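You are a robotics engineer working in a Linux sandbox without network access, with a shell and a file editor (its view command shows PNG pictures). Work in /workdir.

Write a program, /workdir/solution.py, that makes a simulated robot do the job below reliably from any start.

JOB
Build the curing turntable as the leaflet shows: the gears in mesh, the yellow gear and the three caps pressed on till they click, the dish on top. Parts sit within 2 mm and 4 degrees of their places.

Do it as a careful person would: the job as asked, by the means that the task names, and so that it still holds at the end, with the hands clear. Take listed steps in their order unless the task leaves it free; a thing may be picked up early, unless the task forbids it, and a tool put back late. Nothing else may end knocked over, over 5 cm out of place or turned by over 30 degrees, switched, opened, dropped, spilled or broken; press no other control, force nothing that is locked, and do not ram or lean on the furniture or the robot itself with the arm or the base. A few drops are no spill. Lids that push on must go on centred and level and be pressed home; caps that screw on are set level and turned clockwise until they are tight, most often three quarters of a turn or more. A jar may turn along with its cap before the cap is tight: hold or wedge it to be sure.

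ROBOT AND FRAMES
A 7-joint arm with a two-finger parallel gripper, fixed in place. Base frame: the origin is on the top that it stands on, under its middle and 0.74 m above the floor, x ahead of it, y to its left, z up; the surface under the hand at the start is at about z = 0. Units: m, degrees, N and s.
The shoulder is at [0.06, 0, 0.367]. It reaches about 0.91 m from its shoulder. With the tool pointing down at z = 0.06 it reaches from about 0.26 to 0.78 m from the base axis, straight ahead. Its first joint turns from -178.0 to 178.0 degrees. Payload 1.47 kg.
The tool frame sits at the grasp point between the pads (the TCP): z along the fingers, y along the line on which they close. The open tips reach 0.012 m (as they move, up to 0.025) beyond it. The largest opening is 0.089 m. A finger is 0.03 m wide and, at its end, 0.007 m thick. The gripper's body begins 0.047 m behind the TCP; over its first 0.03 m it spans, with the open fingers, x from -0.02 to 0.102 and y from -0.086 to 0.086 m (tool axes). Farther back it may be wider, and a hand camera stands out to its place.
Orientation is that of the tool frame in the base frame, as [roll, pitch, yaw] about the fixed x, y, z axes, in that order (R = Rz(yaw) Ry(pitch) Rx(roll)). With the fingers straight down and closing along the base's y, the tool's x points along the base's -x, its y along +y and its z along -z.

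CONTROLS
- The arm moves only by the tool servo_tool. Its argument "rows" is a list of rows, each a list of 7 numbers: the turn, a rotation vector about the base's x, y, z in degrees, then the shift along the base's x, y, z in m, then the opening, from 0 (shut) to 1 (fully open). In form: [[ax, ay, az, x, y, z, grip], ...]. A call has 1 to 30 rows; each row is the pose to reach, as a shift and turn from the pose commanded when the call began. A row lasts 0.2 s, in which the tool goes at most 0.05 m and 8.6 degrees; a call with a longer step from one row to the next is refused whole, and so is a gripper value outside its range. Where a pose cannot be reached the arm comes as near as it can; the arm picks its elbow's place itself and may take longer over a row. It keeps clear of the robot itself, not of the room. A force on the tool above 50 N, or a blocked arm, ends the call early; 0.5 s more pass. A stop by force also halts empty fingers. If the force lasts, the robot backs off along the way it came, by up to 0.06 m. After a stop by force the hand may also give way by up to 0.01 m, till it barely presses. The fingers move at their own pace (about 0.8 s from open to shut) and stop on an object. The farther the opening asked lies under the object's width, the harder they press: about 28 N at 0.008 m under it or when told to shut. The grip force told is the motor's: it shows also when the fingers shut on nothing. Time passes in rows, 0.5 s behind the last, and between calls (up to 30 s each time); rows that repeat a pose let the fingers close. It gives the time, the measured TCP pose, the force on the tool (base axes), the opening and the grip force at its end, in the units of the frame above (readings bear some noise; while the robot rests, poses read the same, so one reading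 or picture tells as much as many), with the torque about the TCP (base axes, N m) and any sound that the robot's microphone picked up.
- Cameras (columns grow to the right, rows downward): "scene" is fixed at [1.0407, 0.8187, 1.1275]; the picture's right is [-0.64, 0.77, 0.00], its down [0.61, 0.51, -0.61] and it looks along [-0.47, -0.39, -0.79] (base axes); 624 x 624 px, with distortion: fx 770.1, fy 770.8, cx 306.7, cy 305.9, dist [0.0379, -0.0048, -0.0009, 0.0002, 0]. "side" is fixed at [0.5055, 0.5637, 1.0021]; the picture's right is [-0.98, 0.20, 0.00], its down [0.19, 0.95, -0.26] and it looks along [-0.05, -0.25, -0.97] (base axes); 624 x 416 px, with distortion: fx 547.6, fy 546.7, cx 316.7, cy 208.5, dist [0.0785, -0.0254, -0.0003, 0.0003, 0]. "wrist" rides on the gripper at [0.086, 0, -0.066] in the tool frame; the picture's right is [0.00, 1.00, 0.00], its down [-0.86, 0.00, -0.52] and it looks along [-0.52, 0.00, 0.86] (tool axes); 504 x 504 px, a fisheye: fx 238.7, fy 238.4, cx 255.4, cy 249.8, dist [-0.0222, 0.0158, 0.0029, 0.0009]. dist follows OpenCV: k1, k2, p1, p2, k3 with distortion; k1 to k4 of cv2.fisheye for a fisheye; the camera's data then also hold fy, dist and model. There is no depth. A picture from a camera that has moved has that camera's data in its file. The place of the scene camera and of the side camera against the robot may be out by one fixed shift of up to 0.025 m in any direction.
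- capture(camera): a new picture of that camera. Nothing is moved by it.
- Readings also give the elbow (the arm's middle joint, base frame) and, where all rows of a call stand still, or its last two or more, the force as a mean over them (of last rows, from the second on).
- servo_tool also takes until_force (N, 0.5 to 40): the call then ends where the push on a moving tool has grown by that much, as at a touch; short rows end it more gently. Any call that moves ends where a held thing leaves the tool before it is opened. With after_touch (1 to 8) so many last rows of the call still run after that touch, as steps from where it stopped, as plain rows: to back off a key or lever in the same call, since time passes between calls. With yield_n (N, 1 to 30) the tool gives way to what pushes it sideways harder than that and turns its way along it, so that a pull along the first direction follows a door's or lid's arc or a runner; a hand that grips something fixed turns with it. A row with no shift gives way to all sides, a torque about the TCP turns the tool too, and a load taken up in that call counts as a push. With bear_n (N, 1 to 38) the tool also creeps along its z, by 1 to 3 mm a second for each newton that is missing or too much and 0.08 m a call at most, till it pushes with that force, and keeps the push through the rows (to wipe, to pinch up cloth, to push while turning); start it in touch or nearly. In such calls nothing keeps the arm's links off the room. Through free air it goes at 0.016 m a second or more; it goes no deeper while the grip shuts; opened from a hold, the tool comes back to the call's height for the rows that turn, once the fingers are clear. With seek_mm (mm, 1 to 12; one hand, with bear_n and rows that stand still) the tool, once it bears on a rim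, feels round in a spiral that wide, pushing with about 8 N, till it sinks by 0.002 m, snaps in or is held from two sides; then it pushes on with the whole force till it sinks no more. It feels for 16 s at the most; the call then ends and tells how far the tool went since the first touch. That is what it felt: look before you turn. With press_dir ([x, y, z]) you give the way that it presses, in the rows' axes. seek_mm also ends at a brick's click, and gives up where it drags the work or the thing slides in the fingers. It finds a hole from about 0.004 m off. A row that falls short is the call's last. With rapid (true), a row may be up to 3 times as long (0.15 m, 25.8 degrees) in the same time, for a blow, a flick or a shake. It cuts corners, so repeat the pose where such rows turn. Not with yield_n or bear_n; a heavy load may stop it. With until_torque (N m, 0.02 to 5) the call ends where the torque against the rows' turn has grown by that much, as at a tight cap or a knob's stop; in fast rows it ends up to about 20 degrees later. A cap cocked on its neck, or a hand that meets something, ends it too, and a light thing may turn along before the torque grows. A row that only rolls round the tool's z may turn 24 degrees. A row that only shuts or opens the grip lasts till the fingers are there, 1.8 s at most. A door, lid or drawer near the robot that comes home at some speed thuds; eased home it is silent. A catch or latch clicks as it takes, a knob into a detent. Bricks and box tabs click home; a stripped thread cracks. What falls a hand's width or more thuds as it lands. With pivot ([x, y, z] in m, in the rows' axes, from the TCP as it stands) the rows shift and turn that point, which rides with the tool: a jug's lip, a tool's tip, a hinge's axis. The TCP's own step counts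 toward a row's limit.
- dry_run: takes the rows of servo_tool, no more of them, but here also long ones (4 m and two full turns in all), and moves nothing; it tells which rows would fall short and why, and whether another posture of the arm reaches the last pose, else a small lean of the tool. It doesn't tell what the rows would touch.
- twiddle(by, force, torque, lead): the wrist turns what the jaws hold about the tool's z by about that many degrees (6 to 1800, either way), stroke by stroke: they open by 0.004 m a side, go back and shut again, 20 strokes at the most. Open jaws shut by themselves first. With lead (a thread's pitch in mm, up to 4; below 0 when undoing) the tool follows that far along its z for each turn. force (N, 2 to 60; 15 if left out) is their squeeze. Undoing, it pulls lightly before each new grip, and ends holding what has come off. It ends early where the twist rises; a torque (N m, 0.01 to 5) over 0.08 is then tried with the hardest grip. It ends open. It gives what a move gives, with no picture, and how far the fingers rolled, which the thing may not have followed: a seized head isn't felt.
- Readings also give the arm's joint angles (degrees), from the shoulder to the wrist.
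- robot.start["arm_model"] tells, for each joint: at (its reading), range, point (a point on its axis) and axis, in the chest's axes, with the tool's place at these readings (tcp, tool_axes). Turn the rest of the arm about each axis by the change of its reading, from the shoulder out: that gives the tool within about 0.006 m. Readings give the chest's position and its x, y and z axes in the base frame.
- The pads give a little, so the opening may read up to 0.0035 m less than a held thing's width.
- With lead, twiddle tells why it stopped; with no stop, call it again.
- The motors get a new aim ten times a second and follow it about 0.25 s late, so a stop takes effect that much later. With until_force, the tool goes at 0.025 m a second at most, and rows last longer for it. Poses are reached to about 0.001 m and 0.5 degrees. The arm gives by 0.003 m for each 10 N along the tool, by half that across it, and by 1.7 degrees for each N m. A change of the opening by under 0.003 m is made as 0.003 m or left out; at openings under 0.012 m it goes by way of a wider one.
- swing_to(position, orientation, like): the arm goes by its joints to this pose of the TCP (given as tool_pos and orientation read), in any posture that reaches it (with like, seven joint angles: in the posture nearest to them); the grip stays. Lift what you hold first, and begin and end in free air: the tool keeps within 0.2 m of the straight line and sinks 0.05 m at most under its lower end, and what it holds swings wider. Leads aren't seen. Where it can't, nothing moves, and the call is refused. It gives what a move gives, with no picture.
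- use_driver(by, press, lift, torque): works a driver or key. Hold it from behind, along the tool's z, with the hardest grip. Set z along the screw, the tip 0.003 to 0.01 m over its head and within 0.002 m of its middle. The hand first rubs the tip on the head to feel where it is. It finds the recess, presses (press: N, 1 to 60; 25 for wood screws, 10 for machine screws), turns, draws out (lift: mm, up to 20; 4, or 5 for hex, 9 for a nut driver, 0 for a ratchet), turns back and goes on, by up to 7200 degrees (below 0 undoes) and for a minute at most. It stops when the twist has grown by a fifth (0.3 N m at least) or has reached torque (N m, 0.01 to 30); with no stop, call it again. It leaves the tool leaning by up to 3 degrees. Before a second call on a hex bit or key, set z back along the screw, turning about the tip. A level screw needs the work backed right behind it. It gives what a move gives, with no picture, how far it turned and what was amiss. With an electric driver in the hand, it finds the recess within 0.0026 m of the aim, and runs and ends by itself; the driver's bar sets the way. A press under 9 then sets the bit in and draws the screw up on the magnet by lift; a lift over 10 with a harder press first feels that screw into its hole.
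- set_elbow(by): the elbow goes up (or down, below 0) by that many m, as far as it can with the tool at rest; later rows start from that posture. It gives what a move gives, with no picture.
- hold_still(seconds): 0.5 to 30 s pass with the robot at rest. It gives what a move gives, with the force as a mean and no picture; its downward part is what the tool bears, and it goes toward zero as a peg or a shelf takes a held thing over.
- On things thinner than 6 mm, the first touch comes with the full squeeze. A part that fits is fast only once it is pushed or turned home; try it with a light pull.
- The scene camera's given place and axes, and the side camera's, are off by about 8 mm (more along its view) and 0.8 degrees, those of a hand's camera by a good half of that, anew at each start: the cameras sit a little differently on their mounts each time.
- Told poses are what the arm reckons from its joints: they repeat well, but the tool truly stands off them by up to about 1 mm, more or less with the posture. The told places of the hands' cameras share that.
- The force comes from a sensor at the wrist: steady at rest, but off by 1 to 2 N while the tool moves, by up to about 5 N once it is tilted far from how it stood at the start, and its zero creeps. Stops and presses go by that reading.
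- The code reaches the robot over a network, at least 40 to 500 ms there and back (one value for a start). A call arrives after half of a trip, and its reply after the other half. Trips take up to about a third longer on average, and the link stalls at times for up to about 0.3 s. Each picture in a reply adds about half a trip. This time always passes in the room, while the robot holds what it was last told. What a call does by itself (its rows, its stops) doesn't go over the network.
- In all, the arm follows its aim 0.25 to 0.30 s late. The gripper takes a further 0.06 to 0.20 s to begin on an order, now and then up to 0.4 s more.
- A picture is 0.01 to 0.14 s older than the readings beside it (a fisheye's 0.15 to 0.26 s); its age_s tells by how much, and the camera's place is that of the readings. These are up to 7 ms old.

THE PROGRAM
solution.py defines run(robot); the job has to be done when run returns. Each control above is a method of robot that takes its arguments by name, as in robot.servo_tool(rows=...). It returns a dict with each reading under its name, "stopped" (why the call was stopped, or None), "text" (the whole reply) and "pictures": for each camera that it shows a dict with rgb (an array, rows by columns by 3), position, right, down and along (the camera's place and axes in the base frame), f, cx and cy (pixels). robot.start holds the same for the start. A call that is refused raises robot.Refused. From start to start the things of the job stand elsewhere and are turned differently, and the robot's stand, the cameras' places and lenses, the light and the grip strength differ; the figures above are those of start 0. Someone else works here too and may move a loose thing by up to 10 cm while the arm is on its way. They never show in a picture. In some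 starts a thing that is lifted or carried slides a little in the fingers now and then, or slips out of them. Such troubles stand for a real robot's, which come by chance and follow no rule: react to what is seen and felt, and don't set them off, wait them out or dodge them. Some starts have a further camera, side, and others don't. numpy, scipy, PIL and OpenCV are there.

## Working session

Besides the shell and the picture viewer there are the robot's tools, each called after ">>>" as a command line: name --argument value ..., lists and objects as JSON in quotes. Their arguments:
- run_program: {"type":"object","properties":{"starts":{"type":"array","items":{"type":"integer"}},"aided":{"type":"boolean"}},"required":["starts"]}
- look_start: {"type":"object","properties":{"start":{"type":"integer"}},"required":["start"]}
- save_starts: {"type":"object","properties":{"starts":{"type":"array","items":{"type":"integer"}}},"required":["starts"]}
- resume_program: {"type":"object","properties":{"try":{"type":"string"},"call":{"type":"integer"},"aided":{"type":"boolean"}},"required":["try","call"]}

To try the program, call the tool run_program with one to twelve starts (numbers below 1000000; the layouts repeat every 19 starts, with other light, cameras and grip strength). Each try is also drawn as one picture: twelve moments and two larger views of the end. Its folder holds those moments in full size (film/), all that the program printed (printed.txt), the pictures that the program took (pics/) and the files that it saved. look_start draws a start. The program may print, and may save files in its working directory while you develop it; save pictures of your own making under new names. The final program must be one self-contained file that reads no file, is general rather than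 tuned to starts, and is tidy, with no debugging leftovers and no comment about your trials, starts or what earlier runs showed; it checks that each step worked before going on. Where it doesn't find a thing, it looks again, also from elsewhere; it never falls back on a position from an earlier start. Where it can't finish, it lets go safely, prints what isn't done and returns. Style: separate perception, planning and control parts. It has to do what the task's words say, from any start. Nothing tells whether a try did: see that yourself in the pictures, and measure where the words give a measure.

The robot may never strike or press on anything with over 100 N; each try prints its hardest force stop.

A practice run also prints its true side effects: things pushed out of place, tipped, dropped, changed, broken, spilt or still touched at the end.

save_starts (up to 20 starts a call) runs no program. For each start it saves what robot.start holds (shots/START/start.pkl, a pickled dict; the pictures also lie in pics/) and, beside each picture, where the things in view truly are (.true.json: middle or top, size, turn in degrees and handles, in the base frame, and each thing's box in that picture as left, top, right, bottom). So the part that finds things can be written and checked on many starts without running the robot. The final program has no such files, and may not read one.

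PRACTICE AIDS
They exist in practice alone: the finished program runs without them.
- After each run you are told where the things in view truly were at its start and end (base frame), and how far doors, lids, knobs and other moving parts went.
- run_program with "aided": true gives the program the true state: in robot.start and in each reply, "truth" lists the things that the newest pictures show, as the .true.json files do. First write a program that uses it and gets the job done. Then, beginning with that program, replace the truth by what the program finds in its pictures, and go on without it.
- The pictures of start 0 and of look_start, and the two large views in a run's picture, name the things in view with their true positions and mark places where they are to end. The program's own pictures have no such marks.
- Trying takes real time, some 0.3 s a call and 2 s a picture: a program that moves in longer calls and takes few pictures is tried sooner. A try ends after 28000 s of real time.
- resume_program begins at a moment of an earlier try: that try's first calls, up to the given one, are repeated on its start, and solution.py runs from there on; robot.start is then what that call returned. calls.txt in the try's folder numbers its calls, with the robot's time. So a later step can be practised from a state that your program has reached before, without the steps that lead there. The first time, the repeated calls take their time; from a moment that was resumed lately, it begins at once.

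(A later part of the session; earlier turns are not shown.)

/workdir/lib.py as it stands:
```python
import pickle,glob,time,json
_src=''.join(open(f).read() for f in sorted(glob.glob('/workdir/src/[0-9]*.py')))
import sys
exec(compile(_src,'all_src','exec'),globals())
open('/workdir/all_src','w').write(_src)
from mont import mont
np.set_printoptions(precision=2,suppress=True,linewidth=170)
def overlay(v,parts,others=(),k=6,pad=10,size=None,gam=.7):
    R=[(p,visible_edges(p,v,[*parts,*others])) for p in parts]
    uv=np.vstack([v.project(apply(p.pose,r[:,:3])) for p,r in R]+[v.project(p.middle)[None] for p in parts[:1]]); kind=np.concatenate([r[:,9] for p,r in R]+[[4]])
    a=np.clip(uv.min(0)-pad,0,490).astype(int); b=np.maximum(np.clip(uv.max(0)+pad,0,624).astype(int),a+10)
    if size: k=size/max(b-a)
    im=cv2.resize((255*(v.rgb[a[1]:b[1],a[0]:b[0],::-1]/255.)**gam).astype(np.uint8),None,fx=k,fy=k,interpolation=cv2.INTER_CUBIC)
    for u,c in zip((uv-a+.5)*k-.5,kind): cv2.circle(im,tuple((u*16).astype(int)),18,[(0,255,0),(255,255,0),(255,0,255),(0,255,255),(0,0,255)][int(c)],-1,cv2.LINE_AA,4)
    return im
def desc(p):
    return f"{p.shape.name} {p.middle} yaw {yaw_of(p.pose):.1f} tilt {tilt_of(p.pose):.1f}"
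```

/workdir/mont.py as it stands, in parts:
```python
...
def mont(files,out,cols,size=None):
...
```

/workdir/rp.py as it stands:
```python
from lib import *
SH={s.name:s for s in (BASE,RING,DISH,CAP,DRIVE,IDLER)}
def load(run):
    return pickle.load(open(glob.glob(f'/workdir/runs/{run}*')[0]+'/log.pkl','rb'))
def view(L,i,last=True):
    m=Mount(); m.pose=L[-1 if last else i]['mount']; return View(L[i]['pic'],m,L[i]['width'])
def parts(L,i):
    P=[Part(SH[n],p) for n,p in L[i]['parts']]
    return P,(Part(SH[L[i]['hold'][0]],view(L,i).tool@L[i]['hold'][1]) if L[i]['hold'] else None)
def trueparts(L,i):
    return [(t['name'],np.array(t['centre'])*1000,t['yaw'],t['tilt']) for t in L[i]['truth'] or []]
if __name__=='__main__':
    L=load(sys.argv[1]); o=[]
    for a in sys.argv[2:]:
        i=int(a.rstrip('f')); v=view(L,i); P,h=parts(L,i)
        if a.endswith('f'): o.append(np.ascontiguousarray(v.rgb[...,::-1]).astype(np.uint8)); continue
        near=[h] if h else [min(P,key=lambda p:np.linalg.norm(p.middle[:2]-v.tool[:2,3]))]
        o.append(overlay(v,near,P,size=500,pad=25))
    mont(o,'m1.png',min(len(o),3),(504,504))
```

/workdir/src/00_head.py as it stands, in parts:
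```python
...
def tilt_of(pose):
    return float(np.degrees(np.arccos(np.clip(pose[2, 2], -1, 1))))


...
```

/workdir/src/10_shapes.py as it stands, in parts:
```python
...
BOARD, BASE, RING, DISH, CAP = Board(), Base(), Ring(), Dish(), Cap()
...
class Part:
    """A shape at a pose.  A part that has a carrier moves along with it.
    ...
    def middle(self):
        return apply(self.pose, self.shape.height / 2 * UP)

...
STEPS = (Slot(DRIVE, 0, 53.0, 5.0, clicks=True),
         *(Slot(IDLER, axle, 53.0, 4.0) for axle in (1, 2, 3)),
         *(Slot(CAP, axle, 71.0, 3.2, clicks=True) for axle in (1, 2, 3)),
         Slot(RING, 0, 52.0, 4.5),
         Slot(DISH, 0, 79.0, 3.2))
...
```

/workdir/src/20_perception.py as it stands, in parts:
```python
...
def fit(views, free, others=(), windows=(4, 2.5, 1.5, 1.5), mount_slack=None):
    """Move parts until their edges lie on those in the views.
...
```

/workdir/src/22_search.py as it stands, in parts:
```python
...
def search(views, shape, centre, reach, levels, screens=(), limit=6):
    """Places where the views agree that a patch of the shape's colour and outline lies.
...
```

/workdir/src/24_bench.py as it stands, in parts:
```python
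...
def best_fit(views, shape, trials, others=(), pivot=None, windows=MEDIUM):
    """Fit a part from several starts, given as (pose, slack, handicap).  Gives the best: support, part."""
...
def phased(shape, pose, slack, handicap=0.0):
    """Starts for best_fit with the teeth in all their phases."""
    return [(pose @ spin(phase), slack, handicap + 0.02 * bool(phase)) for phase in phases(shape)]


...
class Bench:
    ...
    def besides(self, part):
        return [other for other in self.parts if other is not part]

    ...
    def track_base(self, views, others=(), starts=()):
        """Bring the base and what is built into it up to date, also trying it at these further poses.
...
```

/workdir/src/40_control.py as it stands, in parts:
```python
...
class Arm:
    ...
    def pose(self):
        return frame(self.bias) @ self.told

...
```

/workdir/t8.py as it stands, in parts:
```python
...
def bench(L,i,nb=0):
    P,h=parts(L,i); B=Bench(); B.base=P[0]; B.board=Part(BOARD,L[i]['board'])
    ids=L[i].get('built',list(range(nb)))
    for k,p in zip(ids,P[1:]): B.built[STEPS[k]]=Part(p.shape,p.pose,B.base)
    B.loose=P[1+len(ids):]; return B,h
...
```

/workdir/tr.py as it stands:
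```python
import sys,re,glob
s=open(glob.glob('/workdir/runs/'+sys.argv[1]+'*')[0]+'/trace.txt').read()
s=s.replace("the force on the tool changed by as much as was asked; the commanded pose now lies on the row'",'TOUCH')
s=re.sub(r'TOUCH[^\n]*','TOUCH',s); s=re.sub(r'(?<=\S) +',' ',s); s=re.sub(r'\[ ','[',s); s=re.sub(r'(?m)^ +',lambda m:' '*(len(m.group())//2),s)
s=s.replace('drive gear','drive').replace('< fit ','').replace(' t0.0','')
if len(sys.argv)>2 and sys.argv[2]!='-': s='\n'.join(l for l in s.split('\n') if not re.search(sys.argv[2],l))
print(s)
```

>>> run_program --starts '[11,18,10,2,5,6,7,8]' --aided true

```text
start 11: the program ran to its end; ended at 1282 s after 636 calls; force stops 0; side effects: none; picture: runs/014_start11/film.png
truly, at the start (base frame, m): turntable base middle [0.253, -0.417, 0.047], turned 120.0 degrees; orange idler gear middle [0.39, -0.337, 0.017], turned 0.0 degrees; orange idler gear middle [0.393, -0.25, 0.017], turned 13.0 degrees; orange idler gear middle [0.385, -0.182, 0.017], turned -53.0 degrees; blue ring gear middle [0.211, -0.572, 0.025], turned 87.0 degrees; white drip dish middle [0.23, -0.222, 0.02], turned 87.0 degrees; yellow drive gear middle [0.383, -0.483, 0.017], turned -175.0 degrees; white axle cap middle [0.337, -0.564, 0.014], turned 87.0 degrees; white axle cap middle [0.382, -0.43, 0.014], turned 171.0 degrees; white axle cap middle [0.271, -0.774, 0.006], turned -159.0 degrees; turntable kit board middle [0.261, -0.399, 0.004], turned 87.0 degrees
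truly, at the end (base frame, m): turntable base middle [0.253, -0.418, 0.047], turned 120.0 degrees; orange idler gear middle [0.227, -0.433, 0.07], turned -36.0 degrees; orange idler gear middle [0.279, -0.433, 0.07], turned 81.0 degrees; orange idler gear middle [0.253, -0.388, 0.07], turned -38.0 degrees; blue ring gear middle [0.253, -0.418, 0.077], turned 42.0 degrees; white drip dish middle [0.253, -0.418, 0.099], turned 66.0 degrees; yellow drive gear middle [0.253, -0.418, 0.07], turned 174.0 degrees; white axle cap middle [0.279, -0.433, 0.084], turned 157.0 degrees; white axle cap middle [0.227, -0.433, 0.084], turned 151.0 degrees; white axle cap middle [0.253, -0.388, 0.084], turned 35.0 degrees; turntable kit board middle [0.261, -0.4, 0.004], turned 87.0 degrees; turntable leaflet middle [-0.009, -0.57, 0.133], turned 88.0 degrees
idler: it stops short of its seat
cap: it can't be fitted as it is held
cap: it slipped out of the fingers
The turntable is built.
pictures 128 calls 636 cpu 193 elbow 57

start 18: the program ran to its end; ended at 853 s after 420 calls; force stops 0; side effects: none; picture: runs/014_start18/film.png
truly, at the start (base frame, m): turntable base middle [0.352, -0.018, 0.047], turned 135.0 degrees; orange idler gear middle [0.405, 0.123, 0.017], turned -68.0 degrees; orange idler gear middle [0.252, 0.337, 0.009], turned -60.0 degrees; orange idler gear middle [0.307, 0.148, 0.017], turned -118.0 degrees; blue ring gear middle [0.46, -0.157, 0.025], turned 135.0 degrees; white drip dish middle [0.214, 0.092, 0.02], turned 135.0 degrees; yellow drive gear middle [0.464, 0.05, 0.017], turned 24.0 degrees; white axle cap middle [0.539, -0.059, 0.014], turned 135.0 degrees; white axle cap middle [0.571, -0.092, 0.014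], turned 135.0 degrees; white axle cap middle [0.603, -0.124, 0.014], turned 135.0 degrees; turntable kit board middle [0.366, -0.004, 0.004], turned 135.0 degrees
truly, at the end (base frame, m): turntable base middle [0.352, -0.018, 0.047], turned 135.0 degrees; orange idler gear middle [0.331, -0.039, 0.07], turned 41.0 degrees; orange idler gear middle [0.345, 0.011, 0.07], turned -79.0 degrees; orange idler gear middle [0.381, -0.026, 0.07], turned -79.0 degrees; blue ring gear middle [0.352, -0.018, 0.077], turned -172.0 degrees; white drip dish middle [0.352, -0.018, 0.099], turned 95.0 degrees; yellow drive gear middle [0.352, -0.018, 0.07], turned 34.0 degrees; white axle cap middle [0.331, -0.039, 0.084], turned 134.0 degrees; white axle cap middle [0.381, -0.026, 0.084], turned 144.0 degrees; white axle cap middle [0.344, 0.011, 0.084], turned -156.0 degrees; turntable kit board middle [0.366, -0.004, 0.004], turned 135.0 degrees; turntable leaflet middle [0.302, -0.311, 0.133], turned 134.0 degrees
idler: it has been moved
idler: it slipped out of the fingers
The turntable is built.
pictures 92 calls 420 cpu 94 elbow 147

start 10: the program ran to its end; ended at 934 s after 470 calls; force stops 0; side effects: none; picture: runs/014_start10/film.png
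truly, at the start (base frame, m): turntable base middle [0.374, -0.028, 0.047], turned 148.0 degrees; orange idler gear middle [0.405, 0.178, 0.015], turned -72.0 degrees; orange idler gear middle [0.215, 0.289, 0.009], turned -90.0 degrees; orange idler gear middle [0.254, 0.34, 0.009], turned -116.0 degrees; blue ring gear middle [0.47, -0.145, 0.025], turned 135.0 degrees; white drip dish middle [0.223, 0.102, 0.02], turned 135.0 degrees; yellow drive gear middle [0.485, 0.095, 0.016], turned 90.0 degrees; white axle cap middle [0.416, 0.064, 0.014], turned 109.0 degrees; white axle cap middle [0.581, -0.079, 0.014], turned 135.0 degrees; white axle cap middle [0.692, -0.206, 0.006], turned 44.0 degrees; turntable kit board middle [0.375, 0.007, 0.004], turned 135.0 degrees
truly, at the end (base frame, m): turntable base middle [0.375, -0.028, 0.047], turned 148.0 degrees; orange idler gear middle [0.404, -0.029, 0.07], turned -153.0 degrees; orange idler gear middle [0.36, -0.001, 0.07], turned -146.0 degrees; blue ring gear middle [0.374, -0.029, 0.077], turned -167.0 degrees; white drip dish middle [0.374, -0.029, 0.099], turned 94.0 degrees; yellow drive gear middle [0.375, -0.028, 0.07], turned 10.0 degrees; white axle cap middle [0.359, -0.053, 0.084], turned 44.0 degrees; white axle cap middle [0.405, -0.029, 0.084], turned 83.0 degrees; white axle cap middle [0.361, -0.001, 0.084], turned 34.0 degrees; turntable kit board middle [0.375, 0.007, 0.004], turned 135.0 degrees; turntable leaflet middle [0.298, -0.282, 0.133], turned 133.0 degrees
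cap: it can't be fitted as it is held
cap: it has been moved
The turntable is built.
pictures 98 calls 470 cpu 138 elbow 49

start 2: the program ran to its end; ended at 2064 s after 932 calls; force stops 0; side effects: none; picture: runs/014_start2/film.png
truly, at the start (base frame, m): turntable base middle [0.224, -0.435, 0.047], turned -75.0 degrees; orange idler gear middle [0.383, -0.289, 0.017], turned 24.0 degrees; orange idler gear middle [0.405, -0.086, 0.009], turned -114.0 degrees; orange idler gear middle [0.395, -0.192, 0.017], turned 8.0 degrees; blue ring gear middle [0.23, -0.585, 0.025], turned 90.0 degrees; white drip dish middle [0.23, -0.235, 0.02], turned 90.0 degrees; yellow drive gear middle [0.392, -0.395, 0.017], turned 145.0 degrees; white axle cap middle [0.331, -0.424, 0.014], turned 67.0 degrees; white axle cap middle [0.384, -0.477, 0.014], turned 109.0 degrees; white axle cap middle [0.355, -0.662, 0.014], turned 90.0 degrees; turntable kit board middle [0.27, -0.41, 0.004], turned 90.0 degrees
truly, at the end (base frame, m): turntable base middle [0.224, -0.436, 0.047], turned -75.0 degrees; orange idler gear middle [0.253, -0.428, 0.07], turned 109.0 degrees; orange idler gear middle [0.217, -0.465, 0.07], turned -129.0 degrees; orange idler gear middle [0.203, -0.415, 0.07], turned 51.0 degrees; blue ring gear middle [0.224, -0.436, 0.077], turned 92.0 degrees; white drip dish middle [0.225, -0.436, 0.099], turned 70.0 degrees; yellow drive gear middle [0.224, -0.436, 0.07], turned 175.0 degrees; white axle cap middle [0.253, -0.428, 0.084], turned 57.0 degrees; white axle cap middle [0.203, -0.415, 0.084], turned 98.0 degrees; white axle cap middle [0.217, -0.465, 0.084], turned 44.0 degrees; turntable kit board middle [0.27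, -0.41, 0.004], turned 90.0 degrees; turntable leaflet middle [0.013, -0.537, 0.133], turned 89.0 degrees
drive gear: there is no room to take it
drive gear: the fingers missed it
drive gear: it is not where it was seen
drive gear: there is no room to take it
drive gear: there is no room to take it
drive gear: there is no room to take it
drive gear: it has been moved
drive gear: there is no room to take it
drive gear: there is no room to take it
drive gear: it is not where it was seen
The turntable is built.
pictures 240 calls 932 cpu 677 elbow 30

start 5: the program ran to its end; ended at 722 s after 424 calls; force stops 0; side effects: none; picture: runs/014_start5/film.png
truly, at the start (base frame, m): turntable base middle [0.247, -0.33, 0.047], turned 97.0 degrees; orange idler gear middle [0.402, -0.231, 0.017], turned 18.0 degrees; orange idler gear middle [0.28, -0.035, 0.017], turned 76.0 degrees; orange idler gear middle [0.368, -0.125, 0.017], turned -159.0 degrees; blue ring gear middle [0.24, -0.484, 0.025], turned 93.0 degrees; white drip dish middle [0.223, -0.135, 0.02], turned 93.0 degrees; yellow drive gear middle [0.352, -0.355, 0.017], turned 169.0 degrees; white axle cap middle [0.341, -0.304, 0.014], turned 80.0 degrees; white axle cap middle [0.401, -0.333, 0.014], turned -160.0 degrees; white axle cap middle [0.413, -0.669, 0.006], turned -4.0 degrees; turntable leaflet middle [0.007, -0.452, 0.133], turned 91.0 degrees; turntable kit board middle [0.271, -0.308, 0.004], turned 93.0 degrees
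truly, at the end (base frame, m): turntable base middle [0.248, -0.33, 0.047], turned 97.0 degrees; orange idler gear middle [0.218, -0.334, 0.07], turned 99.0 degrees; orange idler gear middle [0.259, -0.303, 0.07], turned 38.0 degrees; orange idler gear middle [0.266, -0.354, 0.07], turned -142.0 degrees; blue ring gear middle [0.248, -0.33, 0.077], turned 152.0 degrees; white drip dish middle [0.248, -0.33, 0.099], turned 63.0 degrees; yellow drive gear middle [0.248, -0.33, 0.07], turned 139.0 degrees; white axle cap middle [0.218, -0.334, 0.084], turned 61.0 degrees; white axle cap middle [0.266, -0.354, 0.084], turned -161.0 degrees; white axle cap middle [0.26, -0.302, 0.084], turned -11.0 degrees; turntable kit board middle [0.272, -0.308, 0.004], turned 93.0 degrees; turntable leaflet middle [0.007, -0.452, 0.133], turned 91.0 degrees
drive gear: the fingers missed it
The turntable is built.
pictures 86 calls 424 cpu 108 elbow 27

start 6: the program ran to its end; ended at 1060 s after 579 calls; force stops 0; side effects: none; picture: runs/014_start6/film.png
truly, at the start (base frame, m): turntable base middle [0.413, 0.304, 0.047], turned 6.0 degrees; orange idler gear middle [0.31, 0.363, 0.017], turned 178.0 degrees; orange idler gear middle [0.214, 0.404, 0.017], turned 42.0 degrees; orange idler gear middle [0.147, 0.404, 0.017], turned 176.0 degrees; blue ring gear middle [0.59, 0.223, 0.025], turned 178.0 degrees; white drip dish middle [0.24, 0.235, 0.02], turned 178.0 degrees; yellow drive gear middle [0.488, 0.408, 0.015], turned 25.0 degrees; white axle cap middle [0.579, 0.348, 0.014], turned 178.0 degrees; white axle cap middle [0.625, 0.347, 0.014], turned 178.0 degrees; white axle cap middle [0.748, 0.399, 0.006], turned -46.0 degrees
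truly, at the end (base frame, m): turntable base middle [0.413, 0.305, 0.047], turned 6.0 degrees; orange idler gear middle [0.411, 0.334, 0.07], turned 124.0 degrees; orange idler gear middle [0.389, 0.287, 0.07], turned 64.0 degrees; orange idler gear middle [0.441, 0.292, 0.07], turned -176.0 degrees; blue ring gear middle [0.413, 0.305, 0.077], turned 170.0 degrees; white drip dish middle [0.413, 0.304, 0.099], turned 157.0 degrees; yellow drive gear middle [0.413, 0.305, 0.07], turned 114.0 degrees; white axle cap middle [0.41, 0.334, 0.084], turned -172.0 degrees; white axle cap middle [0.389, 0.287, 0.084], turned -172.0 degrees; white axle cap middle [0.441, 0.292, 0.084], turned -90.0 degrees; turntable kit board middle [0.417, 0.269, 0.004], turned 178.0 degrees; turntable leaflet middle [0.599, -0.013, 0.133], turned -179.0 degrees
drive gear: there is no room to take it
drive gear: it is not where it was seen
drive gear: it is not where it was seen
dish: it has been moved
The turntable is built.
pictures 127 calls 579 cpu 168 elbow 51

start 7: the program ran to its end; ended at 766 s after 454 calls; force stops 0; side effects: none; picture: runs/014_start7/film.png
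truly, at the start (base frame, m): turntable base middle [0.235, -0.429, 0.047], turned 99.0 degrees; orange idler gear middle [0.377, -0.304, 0.017], turned -43.0 degrees; orange idler gear middle [0.379, -0.089, 0.009], turned 140.0 degrees; orange idler gear middle [0.423, -0.21, 0.013], turned -123.0 degrees; blue ring gear middle [0.23, -0.585, 0.025], turned 90.0 degrees; white drip dish middle [0.23, -0.235, 0.02], turned 90.0 degrees; yellow drive gear middle [0.361, -0.364, 0.017], turned -87.0 degrees; white axle cap middle [0.348, -0.461, 0.014], turned -28.0 degrees; white axle cap middle [0.352, -0.401, 0.014], turned -175.0 degrees; white axle cap middle [0.355, -0.662, 0.014], turned 90.0 degrees; turntable kit board middle [0.27, -0.41, 0.004], turned 90.0 degrees
truly, at the end (base frame, m): turntable base middle [0.235, -0.43, 0.047], turned 99.0 degrees; orange idler gear middle [0.206, -0.434, 0.07], turned 40.0 degrees; orange idler gear middle [0.246, -0.402, 0.07], turned 102.0 degrees; orange idler gear middle [0.254, -0.453, 0.07], turned -80.0 degrees; blue ring gear middle [0.235, -0.43, 0.077], turned 145.0 degrees; white drip dish middle [0.235, -0.43, 0.099], turned 70.0 degrees; yellow drive gear middle [0.235, -0.43, 0.07], turned -67.0 degrees; white axle cap middle [0.206, -0.435, 0.084], turned -48.0 degrees; white axle cap middle [0.254, -0.453, 0.084], turned 115.0 degrees; white axle cap middle [0.246, -0.402, 0.084], turned 45.0 degrees; turntable kit board middle [0.27, -0.41, 0.004], turned 90.0 degrees; turntable leaflet middle [0.002, -0.584, 0.133], turned 92.0 degrees; cell kit board middle [0.223, -0.535, -0.244], turned 90.0 degrees
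dish: it has left its place
The turntable is built.
pictures 92 calls 454 cpu 91 elbow 35

start 8: the program ran to its end; ended at 1313 s after 775 calls; force stops 0; side effects: none; picture: runs/014_start8/film.png
truly, at the start (base frame, m): turntable base middle [0.367, 0.24, 0.047], turned 179.0 degrees; orange idler gear middle [0.291, 0.361, 0.017], turned 101.0 degrees; orange idler gear middle [0.036, 0.389, 0.009], turned 98.0 degrees; orange idler gear middle [0.129, 0.407, 0.015], turned -23.0 degrees; blue ring gear middle [0.541, 0.217, 0.025], turned 179.0 degrees; white drip dish middle [0.191, 0.223, 0.02], turned 179.0 degrees; yellow drive gear middle [0.382, 0.4, 0.016], turned 85.0 degrees; white axle cap middle [0.355, 0.341, 0.014], turned -161.0 degrees; white axle cap middle [0.458, 0.373, 0.014], turned -33.0 degrees; white axle cap middle [0.69, 0.302, 0.006], turned -12.0 degrees; turntable kit board middle [0.367, 0.26, 0.004], turned 179.0 degrees
truly, at the end (base frame, m): turntable base middle [0.367, 0.241, 0.047], turned 179.0 degrees; orange idler gear middle [0.367, 0.211, 0.07], turned -178.0 degrees; orange idler gear middle [0.341, 0.256, 0.07], turned 66.0 degrees; orange idler gear middle [0.393, 0.255, 0.07], turned -1.0 degrees; blue ring gear middle [0.367, 0.239, 0.077], turned -135.0 degrees; white drip dish middle [0.367, 0.238, 0.099], turned 159.0 degrees; yellow drive gear middle [0.367, 0.241, 0.07], turned 101.0 degrees; white axle cap middle [0.367, 0.211, 0.084], turned 178.0 degrees; white axle cap middle [0.393, 0.255, 0.084], turned -33.0 degrees; white axle cap middle [0.341, 0.256, 0.084], turned -2.0 degrees; turntable leaflet middle [0.516, -0.004, 0.133], turned 178.0 degrees; sanding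 block middle [0.9, 0.19, 0.125], turned -180.0 degrees; wax tin middle [0.89, 0.05, 0.122], turned -180.0 degrees; turntable kit board middle [0.367, 0.261, 0.004], turned 179.0 degrees; felt pad middle [0.89, -0.07, 0.128], turned -180.0 degrees; oak board middle [0.94, 0.35, 0.125], turned -180.0 degrees
drive gear: there is no room to take it
dish: it has left its place
dish: it was not found
dish: it was not found
dish: it was not found
dish: it was not found
dish: it was not found
dish: it was not found
Stopped (it was not found).  Not done: dish.
pictures 199 calls 775 cpu 249 elbow 24
```

```bash
cd /workdir; ls runs | tail -9; python tr.py 014_start2 '^ *#|candidates|track_base|locate_base|audit|free_hand|recover|survey|board|! fetch|! install' | sed -n '1,75p' | cut -c1-170
```

```text
013_start9
014_start10
014_start11
014_start18
014_start2
014_start5
014_start6
014_start7
014_start8
> find_base 
 < spot_base (base[231.1 -414. 46.5] y12.0)
 < calibrate True
 (v7, v8, v9, v10) ring[229.9 -586.8 16.5] y-0.0 0.41
 (v7, v8, v9, v10) dish[230.4 -236.2 19.5] y-0.0 0.81
> install drive@0
 > fetch drive
  > take cap[218.5 -460.6 65.5] y0.0
   > inspect cap[218.5 -460.6 65.5] y0.0
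     < best_fit (0.60, cap[215.4 -464. 56.6] y2.0)
     < best_fit (0.50, cap[216. -464.7 54.1] y64.3 t90.0)
     < best_fit (0.63, cap[217.1 -465. 56. ] y-108.4 t12.0)
    < examine 0.92
    < orient False
    < orient False
   ! take Failure('there is no room to take it')
    (v14, v15, v16) base[223.5 -435.6 46.5] y-74.9 0.90
  (v14, v15, v16, v17, v18, v19, v20) ring[229.6 -586.2 24.5] y-0.0 0.71
  (v14, v15, v16, v17, v18, v19, v20, v21, v22, v23, v24) ring[229.9 -586.9 16.5] y-0.0 0.42
  (v14, v15, v16, v17, v18, v19, v20, v21, v22, v23, v24) dish[230.1 -235.9 19.5] y0.0 0.79
> install drive@0
 > fetch drive
  > take cap[256.1 -425.5 65.5] y0.0
   > inspect cap[256.1 -425.5 65.5] y0.0
     < best_fit (0.39, cap[255.2 -429.6 72. ] y1.4)
     < best_fit (0.50, cap[253.9 -428.6 69.9] y44.3 t90.0)
     < best_fit (0.39, cap[253.3 -431.5 73.1] y-110.2 t58.3)
    < examine 0.73
     < best_fit (0.38, cap[253. -426.3 60.5] y7.0)
     < best_fit (0.47, cap[251.4 -427. 64.6] y-152.8 t90.0)
     < best_fit (0.46, cap[251.3 -425.7 62.7] y49.4 t50.4)
    < examine 0.69
    < orient False
    < orient True
   < plan_grasp ([251.4 -427. 86.6] h-63 l0, hold[5.5 0. 21.96] ax[-1. -0. -0.] NOT READY)
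   (v31) cap[251.9 -426.2 64.8] y-152.4 t90.2 0.45
   ! take Failure('the fingers missed it')
    (v32, v33, v34) base[223.6 -435.8 46.5] y-74.8 0.92
  (v32, v33, v34, v35, v36, v37, v38) ring[229.6 -586.3 24.5] y-0.0 0.71
  (v32, v33, v34, v35, v36, v37, v38, v39, v40, v41, v42) ring[230. -587.2 16.5] y0.0 0.41
  (v32, v33, v34, v35, v36, v37, v38, v39, v40, v41, v42) dish[230.1 -236. 19.5] y0.0 0.80
> install drive@0
 > fetch drive
  > take cap[218.7 -460.7 65.5] y0.0
   > inspect cap[218.7 -460.7 65.5] y0.0
     < best_fit (0.52, cap[216. -464.8 57.4] y7.9)
     < best_fit (0.50, cap[217.6 -467.9 53.1] y119.2 t90.0)
     < best_fit (0.53, cap[215.4 -467.5 58.7] y127.9 t37.3)
    < examine 0.77
     < best_fit (0.32, cap[214. -462.2 67.9] y2.9)
     < best_fit (0.41, cap[214.3 -462.5 65.8] y-147.5 t90.0)
     < best_fit (0.30, cap[215. -462.9 68.4] y-55.6 t39.2)
    < examine 0.61
    ! inspect Failure('it is not where it was seen')
   ! take Failure('it is not where it was seen')
    (v48, v49, v50) base[223.5 -435.8 46.5] y-74.8 0.89
  (v48, v49, v50, v51, v52, v53, v54) ring[229.6 -586.2 24.5] y-0.0 0.70
  (v48, v49, v50, v51, v52, v53, v54, v55, v56, v57, v58) ring[229.8 -587.2 16.5] y-0.0 0.42
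  (v48, v49, v50, v51, v52, v53, v54, v55, v56, v57, v58) dish[230.2 -236.1 19.5] y0.0 0.78
> install drive@0
 > fetch drive
  > take cap[226.1 -433.2 65.5] y0.0
   > inspect cap[226.1 -433.2 65.5] y0.0
     < best_fit (0.33, cap[224.8 -439. 67.4] y2.4)
     < best_fit (0.41, cap[224.1 -439.3 66.6] y26.0 t90.0)
     < best_fit (0.36, cap[224.7 -439.3 67.6] y-174.7 t58.3)
    < examine 0.60
     < best_fit (0.44, cap[221.7 -434.9 56.4] y0.8)
     < best_fit (0.53, cap[222. -434.9 54.7] y-27.6 t90.0)
     < best_fit (0.53, cap[221.5 -436.4 53.8] y67.3 t32.5)
    < examine 0.78
    < orient False
    < orient False
   ! take Failure('there is no room to take it')
    (v65, v66, v67) base[223.6 -435.7 46.5] y-74.8 0.90
```

```bash
cd /workdir; for r in 014_start5 014_start6 014_start8; do python tr.py $r - | grep -E '> take|! take' | head -4 | cut -c1-120; done; python tr.py 014_start7 '^ *#' | sed -n '/> install dish/,$p' | cut -c1-150 | head -70; echo; python tr.py 014_start8 '^ *#' | sed -n '/> insert dish/,$p' | cut -c1-150 | head -60
```

```text
  > take cap[263.1 -300.5 65.5] y0.0
   ! take Failure('the fingers missed it')
  > take drive[354.9 -356.2 9. ] y0.0
  > take idler[404.9 -231.2 9. ] y0.0
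  > take cap[409.6 307.9 65.5] y0.0
   ! take Failure('there is no room to take it')
  > take cap[409.6 307.9 65.5] y0.0
   ! take Failure('it is not where it was seen')
  > take cap[372.6 212.5 65.5] y0.0
   ! take Failure('there is no room to take it')
  > take drive[383.1 397.8 17. ] y0.0
  > take drive[543.2 347.9 17. ] y0.0
> install dish@0
 > fetch dish
  > take dish[230.6 -234.8 19.5] y-0.0
   > inspect dish[230.6 -234.8 19.5] y-0.0
     < best_fit (0.96, dish[229.9 -234.7 19.6] y-3.0 t0.2)
     (v63, v64) dish[229.9 -234.7 19.5] y-3.8 0.96
    < examine 1.48
   < plan_grasp ([260.3 -189.3 44.1] h-34 l0, hold[0. 54.54 36.13] ax[0. -0. -1.] )
   (v65) dish[229.1 -234.7 19.5] y-3.8 0.92
   (v66) dish[228.4 -235. 19.6] y-3.7 t0.4 0.89
 > insert dish@0
  > hover dish@0
   < plan_fitting [279.6 -396.5 123.7] h-54 l0
   > carry [279.6 -396.5 123.7] h-54 l0
   > measure_hold 
     < best_fit (0.89, dish[235.2 -428.5 129.2] y-23.6 t0.3)
     < best_fit (0.89, dish[235.2 -428.5 129.3] y-23.7 t0.3)
     < best_fit (0.81, dish[235.2 -428.5 129.2] y-23.7 t0.3)
    < find_in_hand (0.89, dish[235.2 -428.5 129.2] y-23.6 t0.3)
   < measure_hold (v67, dish[235.2 -428.5 129.2] y-23.6 t0.3)
    (v67) base[232.4 -427.4 46.5] y96.7 0.55
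   < track_base (v67) base[232.4 -427.4 46.5] y96.7 True
   < plan_fitting [276.6 -395.1 123.1] h-54 l0
  < hover [276.6 -395.1 123.1] h-54 l0
  < lower 0.20
  > release 
 > verify dish@0
   (v68) base[231.4 -427.1 46.5] y95.6 0.57
  < track_base (v68) base[231.4 -427.1 46.5] y95.6 True
   < best_fit (0.92, dish[232.9 -427.8 98.9] y-24.8 t0.4)
  < confirm True
> audit 
 > locate_base 
   (v69, v70, v71) base[235.7 -428.8 46.5] y99.1 0.73
  < track_base (v69, v70, v71) base[235.7 -428.8 46.5] y99.1 True
 < locate_base (v69, v70, v71)
  < best_fit (0.96, dish[233.3 -427.9 98.6] y-22.1 t0.1)
 < confirm False
< audit (v69, v70, v71)
> recover 
 > free_hand 
 > audit 
  > locate_base 
    (v72, v73, v74) base[235.1 -429. 46.5] y99.2 0.05
   < track_base (v72, v73, v74) base[235.7 -428.8 46.5] y99.1 False
   < refind_base False
  < locate_base (v72, v73, v74)
 < audit (v72, v73, v74)
 > survey (v72, v73, v74)
  (v72, v73, v74, v79, v80, v81, v82) board[270.3 -410.4 4. ] y89.9 0.80
  < candidates (dish[232.5 -428. 103.5] y0.0)
  (v72, v73, v74, v79, v80, v81, v82) dish[233.5 -427.9 103.5] y-0.0 0.30
> install dish@0
 > fetch dish
  > take dish[233.5 -427.9 103.5] y-0.0
   > inspect dish[233.5 -427.9 103.5] y-0.0
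     < best_fit (0.92, dish[233.3 -428. 99.2] y1.1 t0.1)
    < examine 1.42
   < plan_grasp ([180.9 -443.1 123.9] h-74 l0, hold[-0. -54.54 36.13] ax[0. -0. -1.] )
   (v85) dish[233.2 -427.4 98.4] y1.2 t0.2 0.87
   (v86) dish[233.7 -426.8 98.5] y1.2 t0.1 0.83
 > insert dish@0
  > hover dish@0
   < plan_fitting [183. -444.5 123.4] h-74 l0
   > carry [183. -444.5 123.4] h-74 l0
   > measure_hold 
     < best_fit (0.84, dish[235.4 -428.8 128.4] y1.2 t0.1)
     < best_fit (0.84, dish[235.4 -428.7 128.4] y0.8 t0.1)
     < best_fit (0.75, dish[235.3 -428.8 128.5] y0.8 t0.1)
    < find_in_hand (0.84, dish[235.4 -428.8 128.4] y1.2 t0.1)

 > insert dish@0
  > hover dish@0
   < plan_fitting [352.8 293.4 123.5] h16 l0
   > carry [352.8 293.4 123.5] h16 l0
   > measure_hold 
     < best_fit (0.89, dish[367.5 240.7 129. ] y-14.6 t0.5)
     < best_fit (0.87, dish[367.5 240.9 129.2] y-14.7 t0.6)
     < best_fit (0.79, dish[367.5 241. 129.4] y-14.7 t0.7)
    < find_in_hand (0.89, dish[367.5 240.7 129. ] y-14.6 t0.5)
   < measure_hold (v80, dish[367.5 240.7 129. ] y-14.6 t0.5)
    (v80) base[368.3 237. 46.5] y179.1 0.64
   < track_base (v80) base[368.3 237. 46.5] y179.1 True
   < plan_fitting [353.1 290.1 122.8] h16 l0
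  < hover [353.1 290.1 122.8] h16 l0
  < lower 0.24
  > release 
 > verify dish@0
   (v81) base[368.3 237.5 46.5] y179.2 0.70
  < track_base (v81) base[368.3 237.5 46.5] y179.2 True
   < best_fit (0.90, dish[368.1 237.2 98.9] y-14.3 t0.2)
  < confirm True
> audit 
 > locate_base 
   (v82, v83, v84) base[368.1 240.5 46.5] y179.3 0.75
  < track_base (v82, v83, v84) base[368.1 240.5 46.5] y179.3 True
 < locate_base (v82, v83, v84)
  < best_fit (0.93, dish[368.1 237.7 98.5] y-17.6 t0.3)
 < confirm False
< audit (v82, v83, v84)
> recover 
 > free_hand 
 > audit 
  > locate_base 
    (v85, v86, v87) base[368.1 240.4 46.5] y179.3 0.14
   < track_base (v85, v86, v87) base[368.1 240.5 46.5] y179.3 False
   < refind_base False
  < locate_base (v85, v86, v87)
 < audit (v85, v86, v87)
 > survey (v85, v86, v87)
  (v85, v86, v87, v92, v93, v94, v95) board[368.5 260.2 4. ] y-0.7 0.85
  < candidates ()
  (v85, v86, v87, v92, v93, v94, v95, v96, v97, v98, v99) board[368.6 260.3 4. ] y-0.8 0.83
  < candidates ()
  (v85, v86, v87, v92, v93, v94, v95, v96, v97, v98, v99, v100, v101, v102, v103) board[368.6 260.4 4. ] y-0.8 0.85
  < candidates ()
> install dish@0
 > fetch dish
  ! fetch Failure('it was not found')
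 ! install Failure('it was not found')
> recover 
 > free_hand 
 > audit 
  > locate_base 
    (v104, v105, v106) base[368.3 240.5 46.5] y179.4 0.14
   < track_base (v104, v105, v106) base[368.1 240.5 46.5] y179.3 False
   < refind_base False
  < locate_base (v104, v105, v106)
 < audit (v104, v105, v106)
 > survey (v104, v105, v106)
  (v104, v105, v106, v111, v112, v113, v114) board[368.5 260.5 4. ] y-0.8 0.85
```

```bash
cd /workdir; cat > t13.py <<'E'
from t8 import *
import re
o=[]
for r in sorted(glob.glob('runs/01[34]_*')):
    r=r[5:]; L=pickle.load(open(f'runs/{r}/log.pkl','rb'))
    i=[i for i,e in enumerate(L) if e['hold'] and e['hold'][0]=='dish'][1]
    def tr(j,n):
        for k in range(j,len(L)):
            for t in L[k]['truth'] or []:
                if n in t['name']: return np.array(t['centre'])[:2]*1000
    B,h=bench(L,i); v=view(L,i); tb=tr(i,'base')
    before=B.base.middle[:2]; after=L[i+1]['parts'][0][1][:2,3]
    ring=B.built[STEPS[7]]; rp=Part(RING,ring.pose); s=fit([v],{rp:[2,2,0,0,0,0]},[*B.besides(ring),h])
    e=L[-1] if i+5>len(L) else L[i+4]; j=min(i+4,len(L)-1)
    print(r,'before',before-tb,'after',after-tb,'ringfit',rp.middle[:2]-tr(i,'ring'),round(s,2),'true ring',tr(i,'ring')-tb,'| end ring',tr(j,'ring')-tr(j,'base'),'dish',tr(j,'dish')-tr(j,'base'))
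    if r in('014_start7','014_start8','013_start0'): o.append(overlay(v,[B.base,ring],[*B.parts,h],size=600,pad=30))
print(L[i]['truth'][0]); mont(o,'m1.png',3,(604,604))
E
python t13.py
```

```text
013_start0 before [-0.15  0.91] after [-0.41  0.22] ringfit [-0.17  0.1 ] 0.64 true ring [0. 0.] | end ring [0. 0.] dish [-1.  0.]
013_start3 before [-0.45  0.96] after [-0.6   0.94] ringfit [-0.57  1.12] 0.63 true ring [ 0. -1.] | end ring [ 0. -1.] dish [0. 0.]
013_start4 before [-2.33 -0.06] after [-2.56 -0.91] ringfit [-1.87 -0.12] 0.62 true ring [-1. -1.] | end ring [-1. -1.] dish [-1. -1.]
013_start9 before [-0.03 -0.1 ] after [-0.77 -0.95] ringfit [ 0.51 -0.83] 0.59 true ring [0. 0.] | end ring [-1.  1.] dish [-1.  1.]
014_start10 before [ 0.08 -1.05] after [-2.19 -4.14] ringfit [ 0.23 -1.68] 0.62 true ring [0. 0.] | end ring [-1. -1.] dish [-1. -1.]
014_start11 before [1.22 1.33] after [-0.07  1.06] ringfit [0.68 0.55] 0.52 true ring [0. 0.] | end ring [0. 0.] dish [0. 0.]
014_start18 before [-0.58 -1.11] after [-1.05 -1.01] ringfit [-0.91 -1.28] 0.57 true ring [0. 0.] | end ring [0. 0.] dish [0. 0.]
014_start2 before [-0.09 -0.2 ] after [-0.48 -0.57] ringfit [-0.14 -0.75] 0.64 true ring [0. 0.] | end ring [0. 0.] dish [1. 0.]
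014_start5 before [ 0.33 -0.66] after [ 0.2  -0.98] ringfit [ 0.74 -1.13] 0.65 true ring [-1.  0.] | end ring [0. 0.] dish [0. 0.]
014_start6 before [-0.33  0.72] after [-0.22  0.13] ringfit [-0.81  1.47] 0.64 true ring [ 0. -1.] | end ring [0. 0.] dish [ 0. -1.]
014_start7 before [0.14 1.2 ] after [-2.63  2.56] ringfit [0.05 1.73] 0.64 true ring [0. 0.] | end ring [-1.  1.] dish [-2.  1.]
014_start8 before [ 0.82 -0.91] after [ 1.3  -3.98] ringfit [1.37 0.06] 0.61 true ring [ 0. -1.] | end ring [ 0. -2.] dish [ 0. -3.]
{'name': 'turntable base', 'centre': [0.367, 0.241, 0.047], 'size': [0.118, 0.118, 0.077], 'yaw': 179.0, 'tilt': 0, 'foot_top_z': [0.008, 0.085]}
```

View /workdir/m1.png

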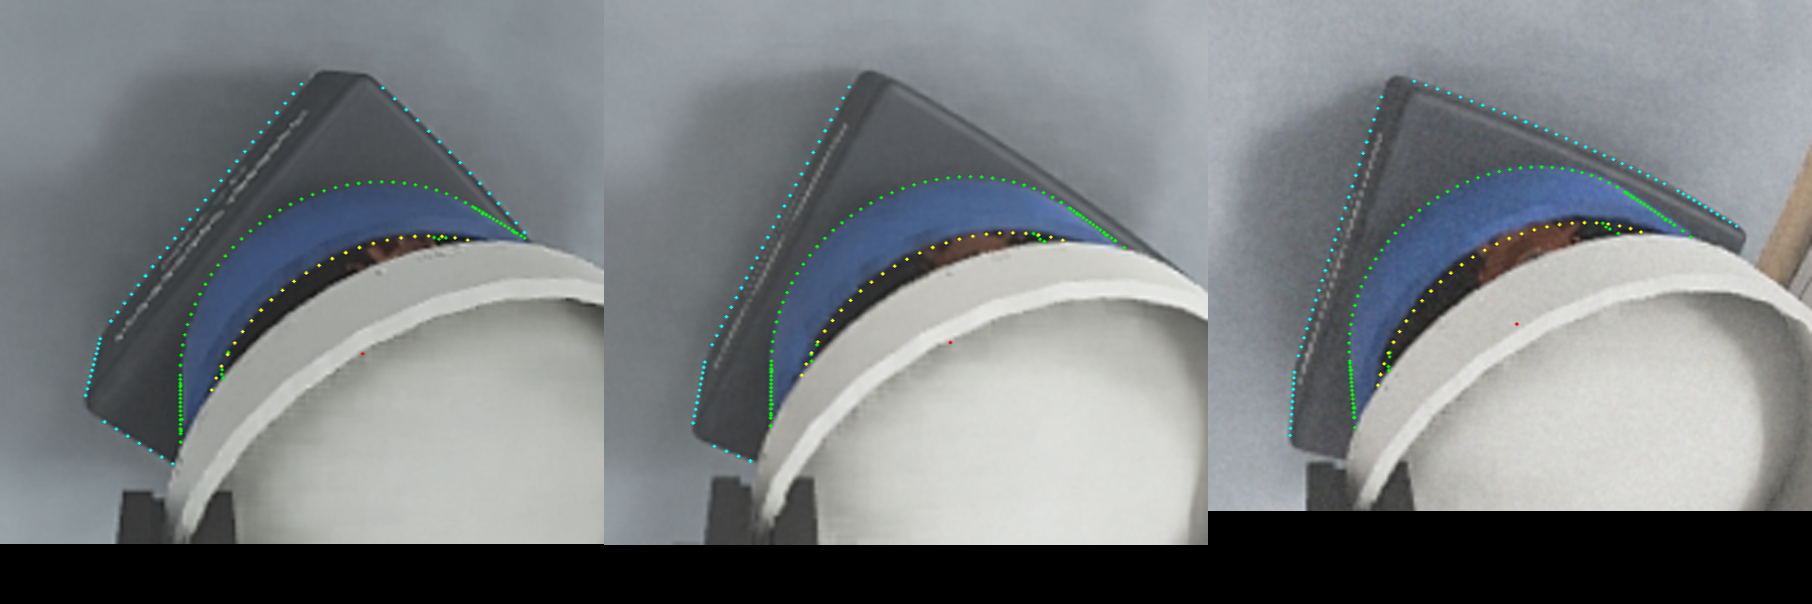

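```bash
cd /workdir; cat > t14.py <<'E'
from t8 import *
for r in sorted(glob.glob('runs/01[34]_*')):
    r=r[5:]; L=pickle.load(open(f'runs/{r}/log.pkl','rb'))
    i=[i for i,e in enumerate(L) if len(e['built'])==9][0]
    k=[i for i,e in enumerate(L) if len(e['built'])==8][0]
    def tr(j,n):
        for k in [*range(j,len(L)),*range(j,0,-1)]:
            for t in L[k]['truth'] or []:
                if n in t['name']: return np.array(t['centre'])[:2]*1000
    def off(B,V,slot):
        part=B.built[slot]; s,p=best_fit(V,slot.shape,phased(slot.shape,part.pose,[3,3,4,4,4,3]),B.besides(part)); return f"{p.pose[:3,3]-slot.pose(B.base)[:3,3]} t{tilt_of(p.pose):.1f} s{s:.2f}"
    B,_=bench(L,k); V=[view(L,k)]; B.track_base(V); a=off(B,V,STEPS[7])
    B,_=bench(L,i); V=[view(L,j) for j in range(i+1,i+4)]; B.track_base(V); tb=tr(i+3,'base')
    print(r[4:],'ring1',a,tr(k+1,'ring')-tr(k+1,'base'),'| ring3',off(B,V,STEPS[7]),tr(i+3,'ring')-tb,'| dish3',off(B,V,STEPS[8]),tr(i+3,'dish')-tb)
E
python t14.py | tr -s ' '
```

```text
start0 ring1 [ 0.34 -0.33 -0.15] t1.4 s0.76 [0. 0.] | ring3 [ 0. 0. -0.] t0.0 s0.00 [0. 0.] | dish3 [-1.02 -0.63 0.32] t0.2 s0.96 [-1. 0.]
start3 ring1 [-0.15 -0.73 0.34] t1.5 s0.67 [ 0. -1.] | ring3 [ 0. -0. 0.] t0.0 s0.00 [ 0. -1.] | dish3 [ 0.19 -0.23 0.1 ] t0.2 s0.95 [0. 0.]
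start4 ring1 [-0.43 -0.49 -0.05] t1.3 s0.75 [-1. -1.] | ring3 [0. 0. 0.] t0.0 s0.00 [-1. -1.] | dish3 [-0.28 -0.45 0.17] t0.1 s0.96 [-1. -1.]
start9 ring1 [ 0.45 -0.34 -0.08] t1.5 s0.76 [0. 0.] | ring3 [-0. 0. 0.] t0.0 s0.00 [-1. 1.] | dish3 [-0.41 0.43 0.01] t0.1 s0.92 [-1. 1.]
start10 ring1 [ 0.21 -0.38 0.19] t1.3 s0.72 [0. 0.] | ring3 [-0. 0. 0.] t0.0 s0.00 [-1. -1.] | dish3 [-1.05 -1.57 0.46] t0.4 s0.96 [-1. -1.]
start11 ring1 [-0.25 -0.51 -0.17] t1.1 s0.73 [0. 0.] | ring3 [-0. 0. 0.] t0.0 s0.00 [0. 0.] | dish3 [-0.03 0.11 0.24] t0.1 s0.94 [0. 0.]
start18 ring1 [-0.14 0.14 -0.23] t1.6 s0.78 [0. 0.] | ring3 [ 0. -0. 0.] t0.0 s0.00 [0. 0.] | dish3 [0.37 0.17 0.31] t0.1 s0.96 [0. 0.]
start2 ring1 [ 0.21 -0.42 -0.37] t1.1 s0.74 [0. 0.] | ring3 [ 0. -0. 0.] t0.0 s0.00 [0. 0.] | dish3 [ 0.36 -0.42 0.11] t0.1 s0.91 [1. 0.]
start5 ring1 [-0.62 -0.12 -0.19] t1.7 s0.76 [-1. 0.] | ring3 [0. 0. 0.] t0.0 s0.00 [0. 0.] | dish3 [0.06 0.26 0.33] t0.3 s0.96 [0. 0.]
start6 ring1 [-0.34 -0.31 0.02] t1.4 s0.75 [ 0. -1.] | ring3 [0. 0. 0.] t0.0 s0.00 [0. 0.] | dish3 [-0.21 -0.66 0.13] t0.1 s0.93 [ 0. -1.]
start7 ring1 [ 0.02 0.19 -0.15] t1.4 s0.75 [0. 0.] | ring3 [-0. 0. 0.] t0.0 s0.00 [-1. 1.] | dish3 [-2.31 0.98 0.12] t0.1 s0.96 [-2. 1.]
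start8 ring1 [ 0.17 -0.36 0.06] t1.4 s0.77 [ 0. -1.] | ring3 [-0. 0. 0.] t0.0 s0.00 [ 0. -2.] | dish3 [-0.04 -2.69 0.03] t0.3 s0.93 [ 0. -3.]
```

```bash
cd /workdir; cat > t15.py <<'E'
from t8 import *
for r,ids in (('014_start8',(85,86,87,92,93,94,95)),('014_start7',(72,73,74,79,80,81,82))):
    L=load(r); B,_=bench(L,ids[-1]); V=[view(L,i) for i in ids]
    print([(round(s,2),p.middle) for s,p in search(V,DISH,B.base.middle,2*BASE.half+57,np.arange(20.0,100,12),B.parts)])
    for lv in (80,87,92): print(lv,[(round(s,2),p.middle) for s,p in search(V,DISH,B.base.middle,2*BASE.half+57,[lv],B.parts)])
    print('noscreen',[(round(s,2),p.middle) for s,p in search(V,DISH,B.base.middle,2*BASE.half+57,[87],[])])
E
python t15.py; python rp.py 014_start8 85f 86f 93f
```

```text
[(0.25, array([361.1 , 241.48,  79.5 ]))]
80 [(0.22, array([361.1 , 237.48,  91.5 ]))]
87 [(0.19, array([349.1 , 237.48,  98.5 ]))]
92 [(0.18, array([365.1 , 237.48, 103.5 ]))]
noscreen [(0.19, array([349.1 , 237.48,  98.5 ]))]
[(0.42, array([ 232.66, -427.85,  103.5 ]))]
80 [(0.35, array([ 240.66, -411.85,   91.5 ]))]
87 [(0.44, array([ 228.66, -427.85,   98.5 ]))]
92 [(0.42, array([ 232.66, -427.85,  103.5 ]))]
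noscreen [(0.44, array([ 228.66, -427.85,   98.5 ]))]
```

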